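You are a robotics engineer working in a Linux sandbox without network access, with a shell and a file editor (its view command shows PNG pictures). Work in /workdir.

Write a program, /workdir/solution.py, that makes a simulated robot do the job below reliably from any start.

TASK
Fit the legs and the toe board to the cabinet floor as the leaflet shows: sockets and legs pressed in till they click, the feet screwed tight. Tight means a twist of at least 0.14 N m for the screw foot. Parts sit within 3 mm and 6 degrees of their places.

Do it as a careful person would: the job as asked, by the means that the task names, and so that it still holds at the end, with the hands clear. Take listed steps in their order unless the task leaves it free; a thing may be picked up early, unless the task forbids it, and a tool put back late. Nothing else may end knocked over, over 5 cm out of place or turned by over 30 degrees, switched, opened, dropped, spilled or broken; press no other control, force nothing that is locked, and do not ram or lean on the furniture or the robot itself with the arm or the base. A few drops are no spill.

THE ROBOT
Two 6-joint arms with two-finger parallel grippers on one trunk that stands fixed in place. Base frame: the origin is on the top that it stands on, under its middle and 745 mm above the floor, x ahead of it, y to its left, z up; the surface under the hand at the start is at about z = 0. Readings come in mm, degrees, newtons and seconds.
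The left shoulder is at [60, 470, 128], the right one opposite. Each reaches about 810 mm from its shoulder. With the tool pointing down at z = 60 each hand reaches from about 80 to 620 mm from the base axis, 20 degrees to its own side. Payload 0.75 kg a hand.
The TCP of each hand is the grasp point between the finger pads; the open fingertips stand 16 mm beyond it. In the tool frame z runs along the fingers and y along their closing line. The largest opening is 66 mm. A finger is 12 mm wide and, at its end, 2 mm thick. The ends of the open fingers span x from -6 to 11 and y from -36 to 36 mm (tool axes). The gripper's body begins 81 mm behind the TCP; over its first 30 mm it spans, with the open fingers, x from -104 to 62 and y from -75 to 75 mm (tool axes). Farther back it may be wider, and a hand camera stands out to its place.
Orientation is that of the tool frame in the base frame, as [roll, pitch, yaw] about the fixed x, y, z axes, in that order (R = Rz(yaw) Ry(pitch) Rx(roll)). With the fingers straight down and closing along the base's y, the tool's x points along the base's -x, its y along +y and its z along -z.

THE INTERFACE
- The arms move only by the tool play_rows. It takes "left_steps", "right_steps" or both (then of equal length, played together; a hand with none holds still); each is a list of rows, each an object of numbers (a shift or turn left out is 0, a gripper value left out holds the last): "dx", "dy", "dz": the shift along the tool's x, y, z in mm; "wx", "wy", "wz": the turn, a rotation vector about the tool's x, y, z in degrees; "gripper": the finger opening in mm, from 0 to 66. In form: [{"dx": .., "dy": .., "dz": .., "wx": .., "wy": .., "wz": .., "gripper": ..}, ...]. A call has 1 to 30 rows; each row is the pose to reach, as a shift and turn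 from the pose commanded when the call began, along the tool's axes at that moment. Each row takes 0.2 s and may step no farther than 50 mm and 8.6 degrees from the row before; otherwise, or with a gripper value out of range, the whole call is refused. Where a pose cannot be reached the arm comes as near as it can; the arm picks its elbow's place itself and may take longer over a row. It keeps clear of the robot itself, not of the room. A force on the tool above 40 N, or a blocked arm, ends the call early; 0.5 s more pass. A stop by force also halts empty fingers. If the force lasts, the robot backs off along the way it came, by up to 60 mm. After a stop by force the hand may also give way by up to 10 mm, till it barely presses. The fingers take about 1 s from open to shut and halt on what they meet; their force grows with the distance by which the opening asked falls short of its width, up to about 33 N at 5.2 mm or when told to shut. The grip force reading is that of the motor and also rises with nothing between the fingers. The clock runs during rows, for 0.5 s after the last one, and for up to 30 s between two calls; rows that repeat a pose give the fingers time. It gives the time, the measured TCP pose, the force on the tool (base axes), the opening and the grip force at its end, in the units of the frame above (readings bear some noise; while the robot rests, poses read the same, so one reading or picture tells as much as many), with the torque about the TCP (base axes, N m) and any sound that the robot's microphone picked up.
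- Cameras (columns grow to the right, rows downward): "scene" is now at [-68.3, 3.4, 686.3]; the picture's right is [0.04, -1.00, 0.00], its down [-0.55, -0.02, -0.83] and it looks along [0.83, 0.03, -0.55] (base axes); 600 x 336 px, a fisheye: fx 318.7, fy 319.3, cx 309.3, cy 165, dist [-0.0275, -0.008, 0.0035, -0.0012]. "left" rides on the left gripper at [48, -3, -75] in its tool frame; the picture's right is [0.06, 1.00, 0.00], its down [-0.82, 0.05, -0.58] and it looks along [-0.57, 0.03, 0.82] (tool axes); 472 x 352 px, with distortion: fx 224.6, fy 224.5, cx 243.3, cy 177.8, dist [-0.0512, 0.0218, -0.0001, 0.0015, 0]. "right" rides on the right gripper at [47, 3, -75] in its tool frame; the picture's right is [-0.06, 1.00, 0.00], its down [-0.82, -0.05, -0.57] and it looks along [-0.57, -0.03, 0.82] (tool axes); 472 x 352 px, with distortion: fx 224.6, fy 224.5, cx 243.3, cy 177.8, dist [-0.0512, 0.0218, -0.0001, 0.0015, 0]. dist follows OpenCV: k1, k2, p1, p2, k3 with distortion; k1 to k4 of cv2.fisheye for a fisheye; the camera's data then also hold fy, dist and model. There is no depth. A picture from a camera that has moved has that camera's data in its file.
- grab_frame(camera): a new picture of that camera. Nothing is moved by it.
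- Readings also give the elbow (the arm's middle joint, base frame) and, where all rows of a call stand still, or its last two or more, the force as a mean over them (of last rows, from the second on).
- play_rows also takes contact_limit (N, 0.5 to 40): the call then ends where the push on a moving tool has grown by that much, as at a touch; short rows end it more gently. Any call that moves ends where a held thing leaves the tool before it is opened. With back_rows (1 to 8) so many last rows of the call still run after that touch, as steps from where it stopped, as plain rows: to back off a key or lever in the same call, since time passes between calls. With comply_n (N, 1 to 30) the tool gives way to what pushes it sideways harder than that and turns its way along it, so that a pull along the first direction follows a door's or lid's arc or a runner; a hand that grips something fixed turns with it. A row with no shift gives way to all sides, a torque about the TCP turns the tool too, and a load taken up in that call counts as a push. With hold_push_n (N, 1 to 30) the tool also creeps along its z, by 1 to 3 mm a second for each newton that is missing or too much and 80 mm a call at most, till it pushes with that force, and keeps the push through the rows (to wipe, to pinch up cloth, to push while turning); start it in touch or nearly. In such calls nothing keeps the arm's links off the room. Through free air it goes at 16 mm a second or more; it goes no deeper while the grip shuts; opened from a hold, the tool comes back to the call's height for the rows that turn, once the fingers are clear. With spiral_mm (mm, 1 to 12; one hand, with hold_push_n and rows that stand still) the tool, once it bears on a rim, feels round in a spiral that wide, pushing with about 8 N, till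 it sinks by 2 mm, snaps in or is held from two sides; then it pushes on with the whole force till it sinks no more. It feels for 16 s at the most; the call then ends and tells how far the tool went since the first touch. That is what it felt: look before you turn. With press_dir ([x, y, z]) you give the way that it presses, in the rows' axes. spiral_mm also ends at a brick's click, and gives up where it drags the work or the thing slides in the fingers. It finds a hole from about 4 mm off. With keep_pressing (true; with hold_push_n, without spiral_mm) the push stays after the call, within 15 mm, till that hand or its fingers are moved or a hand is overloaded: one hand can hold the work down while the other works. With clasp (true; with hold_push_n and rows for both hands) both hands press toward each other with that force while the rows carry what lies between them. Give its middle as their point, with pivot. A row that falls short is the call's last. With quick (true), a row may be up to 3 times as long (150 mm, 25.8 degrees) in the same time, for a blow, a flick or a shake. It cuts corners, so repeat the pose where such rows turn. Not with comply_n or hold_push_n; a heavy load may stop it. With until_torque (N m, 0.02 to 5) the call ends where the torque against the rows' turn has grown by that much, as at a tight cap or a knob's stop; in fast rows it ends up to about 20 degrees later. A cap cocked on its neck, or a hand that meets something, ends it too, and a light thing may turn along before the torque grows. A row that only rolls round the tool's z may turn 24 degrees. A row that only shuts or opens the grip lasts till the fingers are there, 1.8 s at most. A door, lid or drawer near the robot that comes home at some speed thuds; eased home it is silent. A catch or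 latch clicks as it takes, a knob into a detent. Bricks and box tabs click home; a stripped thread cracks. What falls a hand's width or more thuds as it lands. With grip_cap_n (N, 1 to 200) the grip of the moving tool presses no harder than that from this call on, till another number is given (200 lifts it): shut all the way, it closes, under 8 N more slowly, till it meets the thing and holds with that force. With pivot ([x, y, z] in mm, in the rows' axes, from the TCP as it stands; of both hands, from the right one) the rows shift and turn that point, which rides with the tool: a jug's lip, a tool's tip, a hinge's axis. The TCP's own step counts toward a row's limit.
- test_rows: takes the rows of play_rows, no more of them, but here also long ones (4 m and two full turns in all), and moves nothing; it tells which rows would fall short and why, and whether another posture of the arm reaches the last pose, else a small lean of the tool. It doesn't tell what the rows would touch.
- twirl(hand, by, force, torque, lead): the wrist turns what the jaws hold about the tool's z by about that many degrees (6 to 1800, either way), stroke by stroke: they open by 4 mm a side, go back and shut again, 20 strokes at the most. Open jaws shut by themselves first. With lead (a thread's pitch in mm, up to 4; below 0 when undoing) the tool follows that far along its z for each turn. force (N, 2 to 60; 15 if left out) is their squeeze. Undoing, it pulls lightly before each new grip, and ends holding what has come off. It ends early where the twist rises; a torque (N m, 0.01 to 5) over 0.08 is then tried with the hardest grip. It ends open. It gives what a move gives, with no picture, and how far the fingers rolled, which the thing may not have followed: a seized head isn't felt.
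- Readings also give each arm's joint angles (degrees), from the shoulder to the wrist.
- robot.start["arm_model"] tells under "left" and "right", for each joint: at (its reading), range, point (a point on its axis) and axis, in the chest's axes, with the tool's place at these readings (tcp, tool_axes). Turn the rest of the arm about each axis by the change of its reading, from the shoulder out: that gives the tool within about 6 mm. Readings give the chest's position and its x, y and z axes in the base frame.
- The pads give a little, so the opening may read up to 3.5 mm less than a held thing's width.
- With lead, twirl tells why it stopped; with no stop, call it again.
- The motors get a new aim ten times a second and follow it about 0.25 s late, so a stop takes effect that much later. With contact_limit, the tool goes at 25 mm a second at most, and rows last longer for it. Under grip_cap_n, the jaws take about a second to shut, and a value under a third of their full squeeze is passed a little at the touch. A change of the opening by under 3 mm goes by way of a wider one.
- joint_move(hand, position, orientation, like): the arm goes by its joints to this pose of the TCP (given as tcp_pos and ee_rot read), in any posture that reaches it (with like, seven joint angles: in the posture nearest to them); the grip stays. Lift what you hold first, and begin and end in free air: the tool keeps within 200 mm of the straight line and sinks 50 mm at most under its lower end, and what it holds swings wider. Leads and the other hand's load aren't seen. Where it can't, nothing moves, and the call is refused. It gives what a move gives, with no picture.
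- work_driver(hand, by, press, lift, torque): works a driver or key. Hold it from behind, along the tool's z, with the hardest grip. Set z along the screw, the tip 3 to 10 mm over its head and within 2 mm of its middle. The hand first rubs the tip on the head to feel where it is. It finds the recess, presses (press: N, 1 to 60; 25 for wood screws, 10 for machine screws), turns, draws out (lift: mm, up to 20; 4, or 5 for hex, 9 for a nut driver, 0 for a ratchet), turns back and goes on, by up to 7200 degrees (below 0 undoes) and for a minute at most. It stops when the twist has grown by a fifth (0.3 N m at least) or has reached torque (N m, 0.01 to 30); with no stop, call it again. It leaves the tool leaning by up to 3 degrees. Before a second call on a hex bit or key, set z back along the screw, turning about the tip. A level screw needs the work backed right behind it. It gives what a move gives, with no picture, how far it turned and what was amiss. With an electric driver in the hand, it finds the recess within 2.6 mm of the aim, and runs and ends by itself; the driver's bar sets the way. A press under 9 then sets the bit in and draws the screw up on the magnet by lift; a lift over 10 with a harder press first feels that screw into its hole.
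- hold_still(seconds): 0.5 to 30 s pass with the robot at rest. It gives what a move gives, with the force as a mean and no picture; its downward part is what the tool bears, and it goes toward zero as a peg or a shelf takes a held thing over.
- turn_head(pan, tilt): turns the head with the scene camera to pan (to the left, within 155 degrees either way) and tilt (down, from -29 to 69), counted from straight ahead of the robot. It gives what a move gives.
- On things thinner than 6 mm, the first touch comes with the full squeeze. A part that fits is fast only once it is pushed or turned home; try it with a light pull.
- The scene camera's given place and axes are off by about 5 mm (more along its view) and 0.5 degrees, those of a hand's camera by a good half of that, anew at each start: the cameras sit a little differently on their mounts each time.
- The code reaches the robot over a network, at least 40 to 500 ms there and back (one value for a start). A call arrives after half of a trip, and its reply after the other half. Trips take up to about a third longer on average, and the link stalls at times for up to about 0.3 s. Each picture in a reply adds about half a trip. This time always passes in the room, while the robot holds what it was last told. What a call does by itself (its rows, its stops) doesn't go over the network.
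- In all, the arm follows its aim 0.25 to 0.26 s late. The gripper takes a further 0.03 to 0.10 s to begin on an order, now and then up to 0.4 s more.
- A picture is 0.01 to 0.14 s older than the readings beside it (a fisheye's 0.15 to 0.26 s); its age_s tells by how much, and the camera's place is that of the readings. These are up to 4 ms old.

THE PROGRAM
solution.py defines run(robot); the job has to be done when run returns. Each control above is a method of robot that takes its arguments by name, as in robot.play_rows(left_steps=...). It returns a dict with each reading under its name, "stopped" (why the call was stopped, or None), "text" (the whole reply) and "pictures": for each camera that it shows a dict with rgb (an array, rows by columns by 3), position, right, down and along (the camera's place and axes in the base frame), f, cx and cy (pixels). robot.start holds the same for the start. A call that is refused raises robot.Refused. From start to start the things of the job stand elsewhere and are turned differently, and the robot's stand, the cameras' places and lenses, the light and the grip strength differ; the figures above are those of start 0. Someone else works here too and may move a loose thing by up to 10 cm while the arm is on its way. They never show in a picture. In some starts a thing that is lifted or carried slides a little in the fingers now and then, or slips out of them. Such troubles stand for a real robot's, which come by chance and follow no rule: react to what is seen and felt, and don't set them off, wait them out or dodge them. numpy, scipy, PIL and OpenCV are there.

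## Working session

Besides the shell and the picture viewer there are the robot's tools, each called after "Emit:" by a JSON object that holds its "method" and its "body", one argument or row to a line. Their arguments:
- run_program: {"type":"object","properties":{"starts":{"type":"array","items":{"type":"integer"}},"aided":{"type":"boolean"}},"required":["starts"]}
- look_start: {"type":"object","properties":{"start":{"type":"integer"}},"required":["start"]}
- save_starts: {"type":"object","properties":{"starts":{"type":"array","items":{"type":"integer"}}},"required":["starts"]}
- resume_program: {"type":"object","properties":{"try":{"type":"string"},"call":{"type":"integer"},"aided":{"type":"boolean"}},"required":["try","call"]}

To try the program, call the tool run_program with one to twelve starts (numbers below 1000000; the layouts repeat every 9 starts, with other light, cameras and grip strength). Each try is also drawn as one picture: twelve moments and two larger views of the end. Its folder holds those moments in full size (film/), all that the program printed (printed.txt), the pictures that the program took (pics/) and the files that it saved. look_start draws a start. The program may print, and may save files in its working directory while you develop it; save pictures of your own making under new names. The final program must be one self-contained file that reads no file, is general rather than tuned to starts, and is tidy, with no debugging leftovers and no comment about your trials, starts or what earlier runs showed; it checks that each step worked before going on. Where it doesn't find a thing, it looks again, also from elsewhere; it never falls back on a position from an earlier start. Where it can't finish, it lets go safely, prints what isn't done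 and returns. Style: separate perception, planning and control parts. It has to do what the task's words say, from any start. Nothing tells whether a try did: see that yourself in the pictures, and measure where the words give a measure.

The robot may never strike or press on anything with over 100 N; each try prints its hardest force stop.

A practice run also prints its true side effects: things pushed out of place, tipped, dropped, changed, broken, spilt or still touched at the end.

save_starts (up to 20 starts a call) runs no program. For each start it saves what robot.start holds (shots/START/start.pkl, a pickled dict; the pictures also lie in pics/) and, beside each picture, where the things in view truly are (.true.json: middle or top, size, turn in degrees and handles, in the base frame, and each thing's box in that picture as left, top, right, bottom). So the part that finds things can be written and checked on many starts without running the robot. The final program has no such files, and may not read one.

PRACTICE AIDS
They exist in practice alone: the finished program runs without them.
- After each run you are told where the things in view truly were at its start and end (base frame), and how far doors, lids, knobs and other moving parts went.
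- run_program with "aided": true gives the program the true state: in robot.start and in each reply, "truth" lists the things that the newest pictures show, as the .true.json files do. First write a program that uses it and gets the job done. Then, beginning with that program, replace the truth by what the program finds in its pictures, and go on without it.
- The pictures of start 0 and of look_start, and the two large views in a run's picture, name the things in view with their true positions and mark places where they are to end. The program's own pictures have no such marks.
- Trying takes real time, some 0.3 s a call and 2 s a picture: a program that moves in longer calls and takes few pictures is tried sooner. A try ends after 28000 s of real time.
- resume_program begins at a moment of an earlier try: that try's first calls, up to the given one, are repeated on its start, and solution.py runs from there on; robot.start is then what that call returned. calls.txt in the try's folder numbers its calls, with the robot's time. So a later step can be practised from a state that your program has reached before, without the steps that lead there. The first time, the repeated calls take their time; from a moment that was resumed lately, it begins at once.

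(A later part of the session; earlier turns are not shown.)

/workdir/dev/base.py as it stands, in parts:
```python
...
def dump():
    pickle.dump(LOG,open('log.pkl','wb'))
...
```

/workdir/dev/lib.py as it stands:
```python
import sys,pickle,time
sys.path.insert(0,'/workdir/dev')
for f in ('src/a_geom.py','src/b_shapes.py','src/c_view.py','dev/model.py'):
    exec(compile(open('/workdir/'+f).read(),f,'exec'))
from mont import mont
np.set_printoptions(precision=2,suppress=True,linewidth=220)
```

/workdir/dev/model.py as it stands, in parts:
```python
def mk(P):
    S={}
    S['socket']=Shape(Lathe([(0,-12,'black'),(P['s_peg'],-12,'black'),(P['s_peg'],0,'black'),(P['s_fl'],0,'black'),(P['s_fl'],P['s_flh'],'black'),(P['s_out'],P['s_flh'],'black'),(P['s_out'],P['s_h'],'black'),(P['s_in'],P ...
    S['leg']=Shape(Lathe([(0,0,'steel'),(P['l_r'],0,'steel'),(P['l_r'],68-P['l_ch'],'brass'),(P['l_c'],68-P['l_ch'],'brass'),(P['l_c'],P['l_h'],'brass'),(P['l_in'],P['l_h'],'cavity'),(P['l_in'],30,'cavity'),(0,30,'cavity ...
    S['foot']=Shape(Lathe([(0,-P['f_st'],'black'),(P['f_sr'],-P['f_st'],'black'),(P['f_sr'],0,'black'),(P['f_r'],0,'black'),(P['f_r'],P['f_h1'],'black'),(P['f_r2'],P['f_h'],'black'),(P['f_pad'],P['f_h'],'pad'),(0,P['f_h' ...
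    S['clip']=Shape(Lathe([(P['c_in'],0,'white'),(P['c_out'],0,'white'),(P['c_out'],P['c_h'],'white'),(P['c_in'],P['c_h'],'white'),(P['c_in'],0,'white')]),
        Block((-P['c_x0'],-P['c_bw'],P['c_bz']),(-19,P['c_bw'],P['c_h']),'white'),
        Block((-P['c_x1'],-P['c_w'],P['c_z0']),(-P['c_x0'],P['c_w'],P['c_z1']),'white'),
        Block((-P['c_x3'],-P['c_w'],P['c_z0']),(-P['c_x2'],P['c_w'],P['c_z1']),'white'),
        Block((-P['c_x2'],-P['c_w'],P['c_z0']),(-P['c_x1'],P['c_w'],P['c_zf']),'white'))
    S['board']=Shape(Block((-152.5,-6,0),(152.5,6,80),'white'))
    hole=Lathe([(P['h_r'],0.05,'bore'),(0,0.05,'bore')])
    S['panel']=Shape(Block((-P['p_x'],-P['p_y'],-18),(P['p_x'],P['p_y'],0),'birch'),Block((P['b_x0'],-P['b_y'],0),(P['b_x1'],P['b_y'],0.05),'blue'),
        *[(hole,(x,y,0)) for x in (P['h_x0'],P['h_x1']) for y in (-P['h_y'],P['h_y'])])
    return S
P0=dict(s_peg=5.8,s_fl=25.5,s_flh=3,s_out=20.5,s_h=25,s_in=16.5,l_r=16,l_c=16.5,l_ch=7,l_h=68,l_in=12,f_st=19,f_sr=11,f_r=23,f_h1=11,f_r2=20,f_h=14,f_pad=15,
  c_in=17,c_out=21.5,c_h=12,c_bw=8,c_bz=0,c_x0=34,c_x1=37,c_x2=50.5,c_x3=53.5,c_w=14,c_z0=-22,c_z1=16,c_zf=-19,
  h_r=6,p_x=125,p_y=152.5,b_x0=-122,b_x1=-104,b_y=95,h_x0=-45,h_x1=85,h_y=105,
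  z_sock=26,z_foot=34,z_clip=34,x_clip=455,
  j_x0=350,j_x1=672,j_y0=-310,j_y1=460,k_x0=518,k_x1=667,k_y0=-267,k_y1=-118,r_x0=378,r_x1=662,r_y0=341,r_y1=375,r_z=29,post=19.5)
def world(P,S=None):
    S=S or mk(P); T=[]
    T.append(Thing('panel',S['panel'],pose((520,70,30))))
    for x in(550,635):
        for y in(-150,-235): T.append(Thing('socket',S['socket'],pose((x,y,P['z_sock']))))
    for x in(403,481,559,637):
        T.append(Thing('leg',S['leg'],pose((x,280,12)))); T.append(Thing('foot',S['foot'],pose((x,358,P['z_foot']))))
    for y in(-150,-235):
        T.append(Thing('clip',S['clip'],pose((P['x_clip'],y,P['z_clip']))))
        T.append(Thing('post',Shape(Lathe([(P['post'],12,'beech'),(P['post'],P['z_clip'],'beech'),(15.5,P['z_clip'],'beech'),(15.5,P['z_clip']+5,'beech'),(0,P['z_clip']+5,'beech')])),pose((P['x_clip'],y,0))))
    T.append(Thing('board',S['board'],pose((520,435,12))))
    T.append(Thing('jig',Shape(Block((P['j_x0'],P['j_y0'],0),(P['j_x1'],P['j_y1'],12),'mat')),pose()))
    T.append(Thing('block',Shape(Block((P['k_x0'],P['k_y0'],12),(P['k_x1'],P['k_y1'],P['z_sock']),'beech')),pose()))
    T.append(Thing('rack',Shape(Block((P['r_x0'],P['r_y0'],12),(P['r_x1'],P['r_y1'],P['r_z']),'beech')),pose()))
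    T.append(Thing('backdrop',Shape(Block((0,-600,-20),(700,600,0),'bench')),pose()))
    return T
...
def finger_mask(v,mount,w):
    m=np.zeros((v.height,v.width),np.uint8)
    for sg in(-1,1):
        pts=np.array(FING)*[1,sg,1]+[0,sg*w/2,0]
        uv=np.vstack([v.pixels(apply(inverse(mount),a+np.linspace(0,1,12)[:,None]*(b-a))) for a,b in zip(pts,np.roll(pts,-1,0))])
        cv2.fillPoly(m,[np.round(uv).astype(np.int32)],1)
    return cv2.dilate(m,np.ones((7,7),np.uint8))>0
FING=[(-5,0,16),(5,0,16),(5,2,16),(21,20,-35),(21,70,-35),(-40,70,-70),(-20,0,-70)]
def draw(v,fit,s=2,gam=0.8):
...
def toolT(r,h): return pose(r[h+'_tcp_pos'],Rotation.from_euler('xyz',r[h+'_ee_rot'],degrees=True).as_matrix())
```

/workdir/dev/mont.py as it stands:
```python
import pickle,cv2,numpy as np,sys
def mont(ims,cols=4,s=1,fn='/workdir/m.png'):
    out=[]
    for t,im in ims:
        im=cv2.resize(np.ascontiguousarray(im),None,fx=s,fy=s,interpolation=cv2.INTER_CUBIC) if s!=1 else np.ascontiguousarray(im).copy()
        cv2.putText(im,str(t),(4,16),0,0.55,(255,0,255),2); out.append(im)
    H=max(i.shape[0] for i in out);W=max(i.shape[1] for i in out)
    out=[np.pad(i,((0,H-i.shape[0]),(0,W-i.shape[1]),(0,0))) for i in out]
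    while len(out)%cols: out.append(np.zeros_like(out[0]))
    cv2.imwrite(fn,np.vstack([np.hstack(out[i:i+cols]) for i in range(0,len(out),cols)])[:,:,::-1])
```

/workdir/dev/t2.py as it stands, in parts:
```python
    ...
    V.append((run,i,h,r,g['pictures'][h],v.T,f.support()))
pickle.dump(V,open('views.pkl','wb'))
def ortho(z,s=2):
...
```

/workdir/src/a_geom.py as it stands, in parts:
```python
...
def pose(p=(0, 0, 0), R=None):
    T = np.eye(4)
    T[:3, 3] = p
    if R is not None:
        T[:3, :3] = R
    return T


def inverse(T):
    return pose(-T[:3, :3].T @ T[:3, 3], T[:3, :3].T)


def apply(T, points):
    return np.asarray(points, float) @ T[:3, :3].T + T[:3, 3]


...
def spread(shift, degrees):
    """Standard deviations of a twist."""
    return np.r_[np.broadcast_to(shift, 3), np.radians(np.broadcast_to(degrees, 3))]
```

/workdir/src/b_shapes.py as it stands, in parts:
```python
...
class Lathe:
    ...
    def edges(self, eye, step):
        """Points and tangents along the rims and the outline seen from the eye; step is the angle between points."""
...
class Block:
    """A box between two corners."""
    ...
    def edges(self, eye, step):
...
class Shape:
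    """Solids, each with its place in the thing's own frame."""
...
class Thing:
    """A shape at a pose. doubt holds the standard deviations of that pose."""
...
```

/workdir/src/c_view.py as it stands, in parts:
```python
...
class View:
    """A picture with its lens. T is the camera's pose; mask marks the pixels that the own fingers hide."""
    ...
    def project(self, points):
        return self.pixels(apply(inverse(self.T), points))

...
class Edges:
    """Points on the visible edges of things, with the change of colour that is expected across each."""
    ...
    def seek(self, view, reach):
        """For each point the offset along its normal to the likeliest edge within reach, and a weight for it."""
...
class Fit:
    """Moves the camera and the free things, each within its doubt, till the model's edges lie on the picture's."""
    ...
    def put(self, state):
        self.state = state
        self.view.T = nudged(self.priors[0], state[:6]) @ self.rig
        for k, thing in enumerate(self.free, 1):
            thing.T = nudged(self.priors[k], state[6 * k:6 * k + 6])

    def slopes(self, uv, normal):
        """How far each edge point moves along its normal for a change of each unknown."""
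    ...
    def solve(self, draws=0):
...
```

View /workdir/m.png

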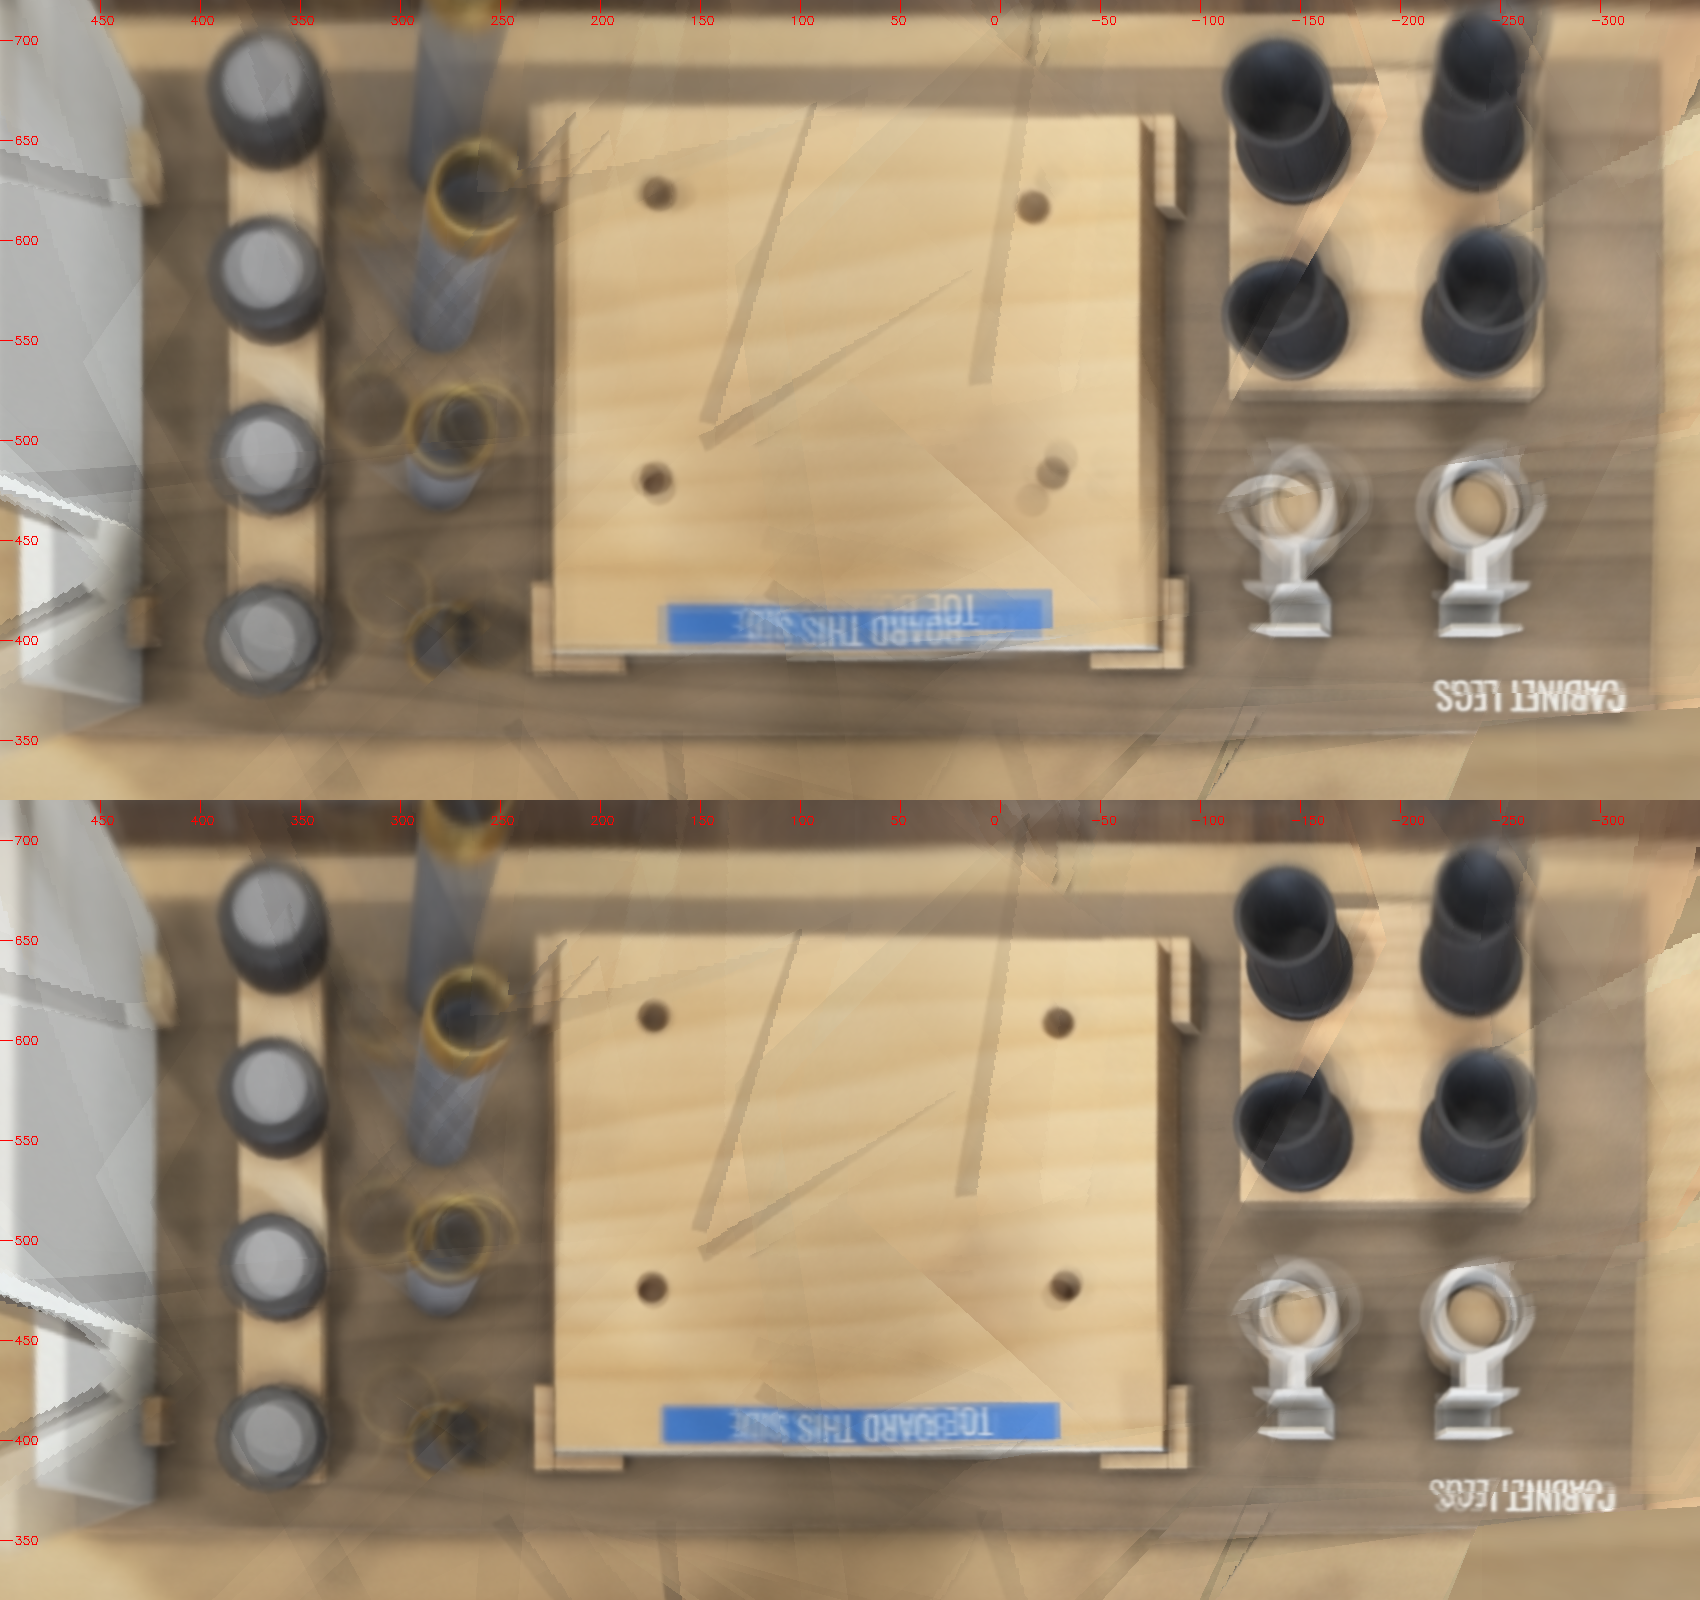

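```bash
cd /workdir/dev; python3 - <<'E'
s=open('model.py').read()
s=s.replace("""*[(hole,(x,y,0)) for x in""","""Block((-P['p_x']-P['band'],-P['p_y'],-18),(-P['p_x'],P['p_y'],0),'white'),*[(hole,(x,y,0)) for x in""")
s=s.replace("b_y=95","b_y=100,band=0.6,cb_x=135.5,cb_y=163,cb_x1=91,cb_y1=118,cb_z=22,bh_x0=398,bh_x1=422,bh_y=421,bh_z=26,cb_x2=135.5")
s=s.replace("j_x0=350,j_x1=672,j_y0=-310,j_y1=460","j_x0=355,j_x1=685,j_y0=-327,j_y1=467").replace("k_x0=518,k_x1=667,k_y0=-267,k_y1=-118","k_x0=520,k_x1=665,k_y0=-265,k_y1=-120").replace("r_y0=341,r_y1=375","r_y0=338,r_y1=378")
s=s.replace("""    T.append(Thing('block'""","""    cb=[]
    for sy in(-1,1):
        cb+=[Block((-P['cb_x'],sy*153,12),(-P['cb_x1'],sy*P['cb_y'],P['cb_z']),'beech'),Block((P['cb_x2'],sy*153,12),(P['cb_x1'],sy*P['cb_y'],P['cb_z']),'beech'),Block((-P['cb_x'],sy*153,12),(-125.7,sy*P['cb_y1'],P['cb_z']),'beech')]
    T.append(Thing('corners',Shape(*cb),pose((520,70,0))))
    T.append(Thing('holders',Shape(*[Block((sx*(520-P['bh_x0']),sy*6.5,12),(sx*(520-P['bh_x1']),sy*(435-P['bh_y']),P['bh_z']),'beech') for sx in(-1,1) for sy in(-1,1)]),pose((520,435,0))))
    T.append(Thing('block'""")
s=s.replace("Block((0,-600,-20),(700,600,0),'bench')","Block((0,-600,-20),(730,600,0),'bench')")
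s=s.replace("FING=[(-5,0,16),(5,0,16),(5,2,16),(21,20,-35),(21,70,-35),(-40,70,-70),(-20,0,-70)]","FING=[(-5,0,16),(5,0,16),(5,2,16),(26,24,-37),(26,70,-37),(-40,70,-70),(-20,0,-70)]")
open('model.py','w').write(s)
E
cat > ba.py <<'E'
from lib import *
import json,os
class E2(Edges):
    def keep(self,ch):
        if not hasattr(self,'raw'): self.raw=np.arange(len(self.owner)); self.n0=len(self.owner)
        self.raw=self.raw[ch]; Edges.keep(self,ch)
def rawpts(W,v,only):
    eye=v.T[:3,3]; step=Edges.SPACING/v.K[0,0]; out=[]
    for k,th in enumerate(W):
        if th.kind=='backdrop': out.append(np.zeros((0,3))); continue
        if only is not None and k not in only: out.append(None); continue
        e=apply(inverse(th.T),eye)
        out.append(apply(th.T,np.vstack([s.edges(e-at,step)[0]+at for s,at in th.shape.solids])))
    return out
def sig(th): return np.concatenate([th.T.ravel()]+[np.r_[s.corners.ravel(),at,getattr(s,'r',[]),getattr(s,'z',[])] for s,at in th.shape.solids])
def ba(P,views,names,reaches,worldf=world,intr=True):
    for reach in reaches:
        W=worldf(P); pert=[]
        for n in names:
            Q=dict(P); Q[n]+=0.002; W2=worldf(Q); pert.append((W2,[k for k in range(len(W)) if not np.array_equal(sig(W[k]),sig(W2[k]))]))
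        groups=sorted({g for g,_,_ in views}); np_=len(names); N=np_+4*len(groups)
        data=[]
        for g,v,T0 in views:
            f=Fit(v,W,np.diag(spread(5,3)**2)); f.edges=e=E2(v,W)
            uv,nrm,off,w=e.seek(v,reach); Jc=f.slopes(uv,nrm); base=rawpts(W,v,None); st=np.cumsum([0]+[len(b) for b in base])
            Jp=np.zeros((len(uv),N))
            for j,(W2,ch) in enumerate(pert):
                ch=[k for k in ch if (e.owner==k).any()]
                if not ch: continue
                r2=rawpts(W2,v,ch)
                for k in ch:
                    if len(r2[k])!=len(base[k]): continue
                    m=e.owner==k; Jp[m,j]=((v.project(r2[k][e.raw[m]-st[k]])-uv[m])*nrm[m]).sum(1)/0.002
            if intr:
                gi=np_+4*groups.index(g); c=uv-v.K[:2,2]
                Jp[:,gi]=(c*nrm).sum(1)/224; Jp[:,gi+1:gi+3]=nrm; Jp[:,gi+3]=np.sign(e.contrast.sum(1))
            data.append((Jc,Jp,off,w,f))
        dp=np.zeros(N); dc=[np.zeros(6) for _ in data]
        for sc in (reach,reach/2,0.4+reach/6,0.4+reach/6):
            H=np.eye(N)*1.0; b=np.zeros(N); sav=[]
            for (Jc,Jp,off,w,f),d in zip(data,dc):
                ww=w/(1+((off-Jc@d-Jp@dp)/sc)**2)**2
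                A=Jc.T@(Jc*ww[:,None])+f.prior_info; B=Jc.T@(Jp*ww[:,None]); Ai=np.linalg.inv(A); bc=Jc.T@(ww*off)
                H+=Jp.T@(Jp*ww[:,None])-B.T@Ai@B; b+=Jp.T@(ww*off)-B.T@Ai@bc; sav.append((Ai,B,bc))
            dp=np.linalg.solve(H,b); dc=[Ai@(bc-B@dp) for Ai,B,bc in sav]
        res=np.concatenate([(off-Jc@d-Jp@dp)[w>0.5] for (Jc,Jp,off,w,f),d in zip(data,dc)])
        for j,n in enumerate(names): P[n]+=dp[j]
        for (g,v,T0),d,x in zip(views,dc,data):
            x[4].put(d); gi=np_+4*groups.index(g)
            if intr: v.K[0,0]+=dp[gi]; v.K[1,1]+=dp[gi]; v.K[:2,2]+=dp[gi+1:gi+3]
        print(reach,'mad',np.median(np.abs(res)),(np.abs(res)<1).mean(),'bias',dp[np_+3::4])
    sd=np.sqrt(np.diag(np.linalg.inv(H)))
    print(', '.join(f'{n}={P[n]:.2f}({sd[j]:.2f})' for j,n in enumerate(names)))
    for g in groups: v=[v for gg,v,_ in views if gg==g][0]; print(g,v.K[0,0],v.K[:2,2])
    return P
if __name__=='__main__':
    V=pickle.load(open('views.pkl','rb')); views=[]
    for run,i,h,r,p,T,sup in V:
        if sup[1]<200: continue
        v=View(p); v.mask=finger_mask(v,inverse(toolT(r,h))@v.T,66); v.T=T; views.append(((run,h),v,T))
    P=dict(P0)
    names=[n for n in P if n not in('s_peg','f_st','f_sr','p_x','p_y','z_foot','l_h','s_h')]+['s_h']
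    P=ba(P,views,names,(5,4,3,3,2,2))
    json.dump(P,open('P.json','w'))
    pickle.dump([(g,v.T,v.K) for g,v,_ in views],open('views2.pkl','wb'))
    W=world(P); out=[]
    for k in (1,2,4,6,14,15,16,20,22):
        v=views[k][1]; out.append((k,draw(v,Fit(v,W,np.diag(spread(2,1)**2)).solve(),1.4)))
    mont(out,3)
E
time python3 ba.py
```

```text
5 mad 0.21759444890108087 0.8820876826722338 bias [-0.11 -0.07 -0.01 -0.02 -0.02 -0.12]
4 mad 0.21720686695283128 0.8927513174903052 bias [-0.11 -0.07 -0.01 -0.02 -0.02 -0.12]
3 mad 0.21213757141752554 0.8998008635816952 bias [-0.13 -0.08 -0.02 -0.03 -0.03 -0.13]
3 mad 0.21216226719125048 0.8966181881899422 bias [-0.12 -0.07 -0.01 -0.02 -0.02 -0.12]
2 mad 0.203821296000108 0.9095363591996095 bias [-0.14 -0.08 -0.03 -0.03 -0.03 -0.12]
2 mad 0.20877385919200603 0.908198895889823 bias [-0.13 -0.07 -0.01 -0.02 -0.02 -0.11]
s_fl=26.17(0.03), s_flh=0.11(0.06), s_out=20.90(0.03), s_in=18.11(0.03), l_r=15.71(0.03), l_c=15.74(0.02), l_ch=7.58(0.07), l_in=13.38(0.03), f_r=23.85(0.03), f_h1=11.24(0.26), f_r2=23.07(0.05), f_h=13.91(0.06), f_pad=15.82(0.03), c_in=16.72(0.03), c_out=21.55(0.02), c_h=11.97(0.11), c_bw=7.92(0.05), c_bz=0.45(0.24), c_x0=33.93(0.07), c_x1=37.43(0.06), c_x2=50.96(0.10), c_x3=53.44(0.06), c_w=15.03(0.04), c_z0=-24.89(0.24), c_z1=11.10(0.19), c_zf=-24.40(0.24), h_r=7.39(0.03), b_x0=-120.00(0.03), b_x1=-101.93(0.03), b_y=99.93(0.06), band=-0.00(0.03), cb_x=133.87(0.04), cb_y=163.15(0.04), cb_x1=91.05(0.09), cb_y1=118.52(0.13), cb_z=21.65(0.08), bh_x0=397.64(0.61), bh_x1=422.26(0.45), bh_y=419.00(0.24), bh_z=25.46(0.30), cb_x2=133.73(0.23), h_x0=-45.11(0.06), h_x1=84.92(0.07), h_y=105.06(0.04), z_sock=25.50(0.06), z_clip=38.34(0.11), x_clip=454.94(0.04), j_x0=353.77(0.05), j_x1=687.28(0.08), j_y0=-329.44(0.11), j_y1=469.75(0.47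), k_x0=519.41(0.06), k_x1=664.18(0.14), k_y0=-264.74(0.07), k_y1=-120.34(0.05), r_x0=379.94(0.16), r_x1=661.48(1.00), r_y0=337.98(0.06), r_y1=377.87(0.08), r_z=31.82(0.14), post=19.14(0.19), s_h=25.67(0.06)
('006_start0', 'left') 225.18345192299944 [242.82 178.23]
('006_start0', 'right') 224.40391190260894 [243.12 177.39]
('006_start5', 'left') 224.70887288591132 [242.86 177.6 ]
('006_start5', 'right') 224.01204919224816 [242.89 176.85]
('006_start7', 'left') 224.51312154941692 [242.9  177.47]
('006_start7', 'right') 224.46311411467664 [242.82 177.4 ]
real	1m13.573s
user	1m14.777s
sys	0m0.322s
```

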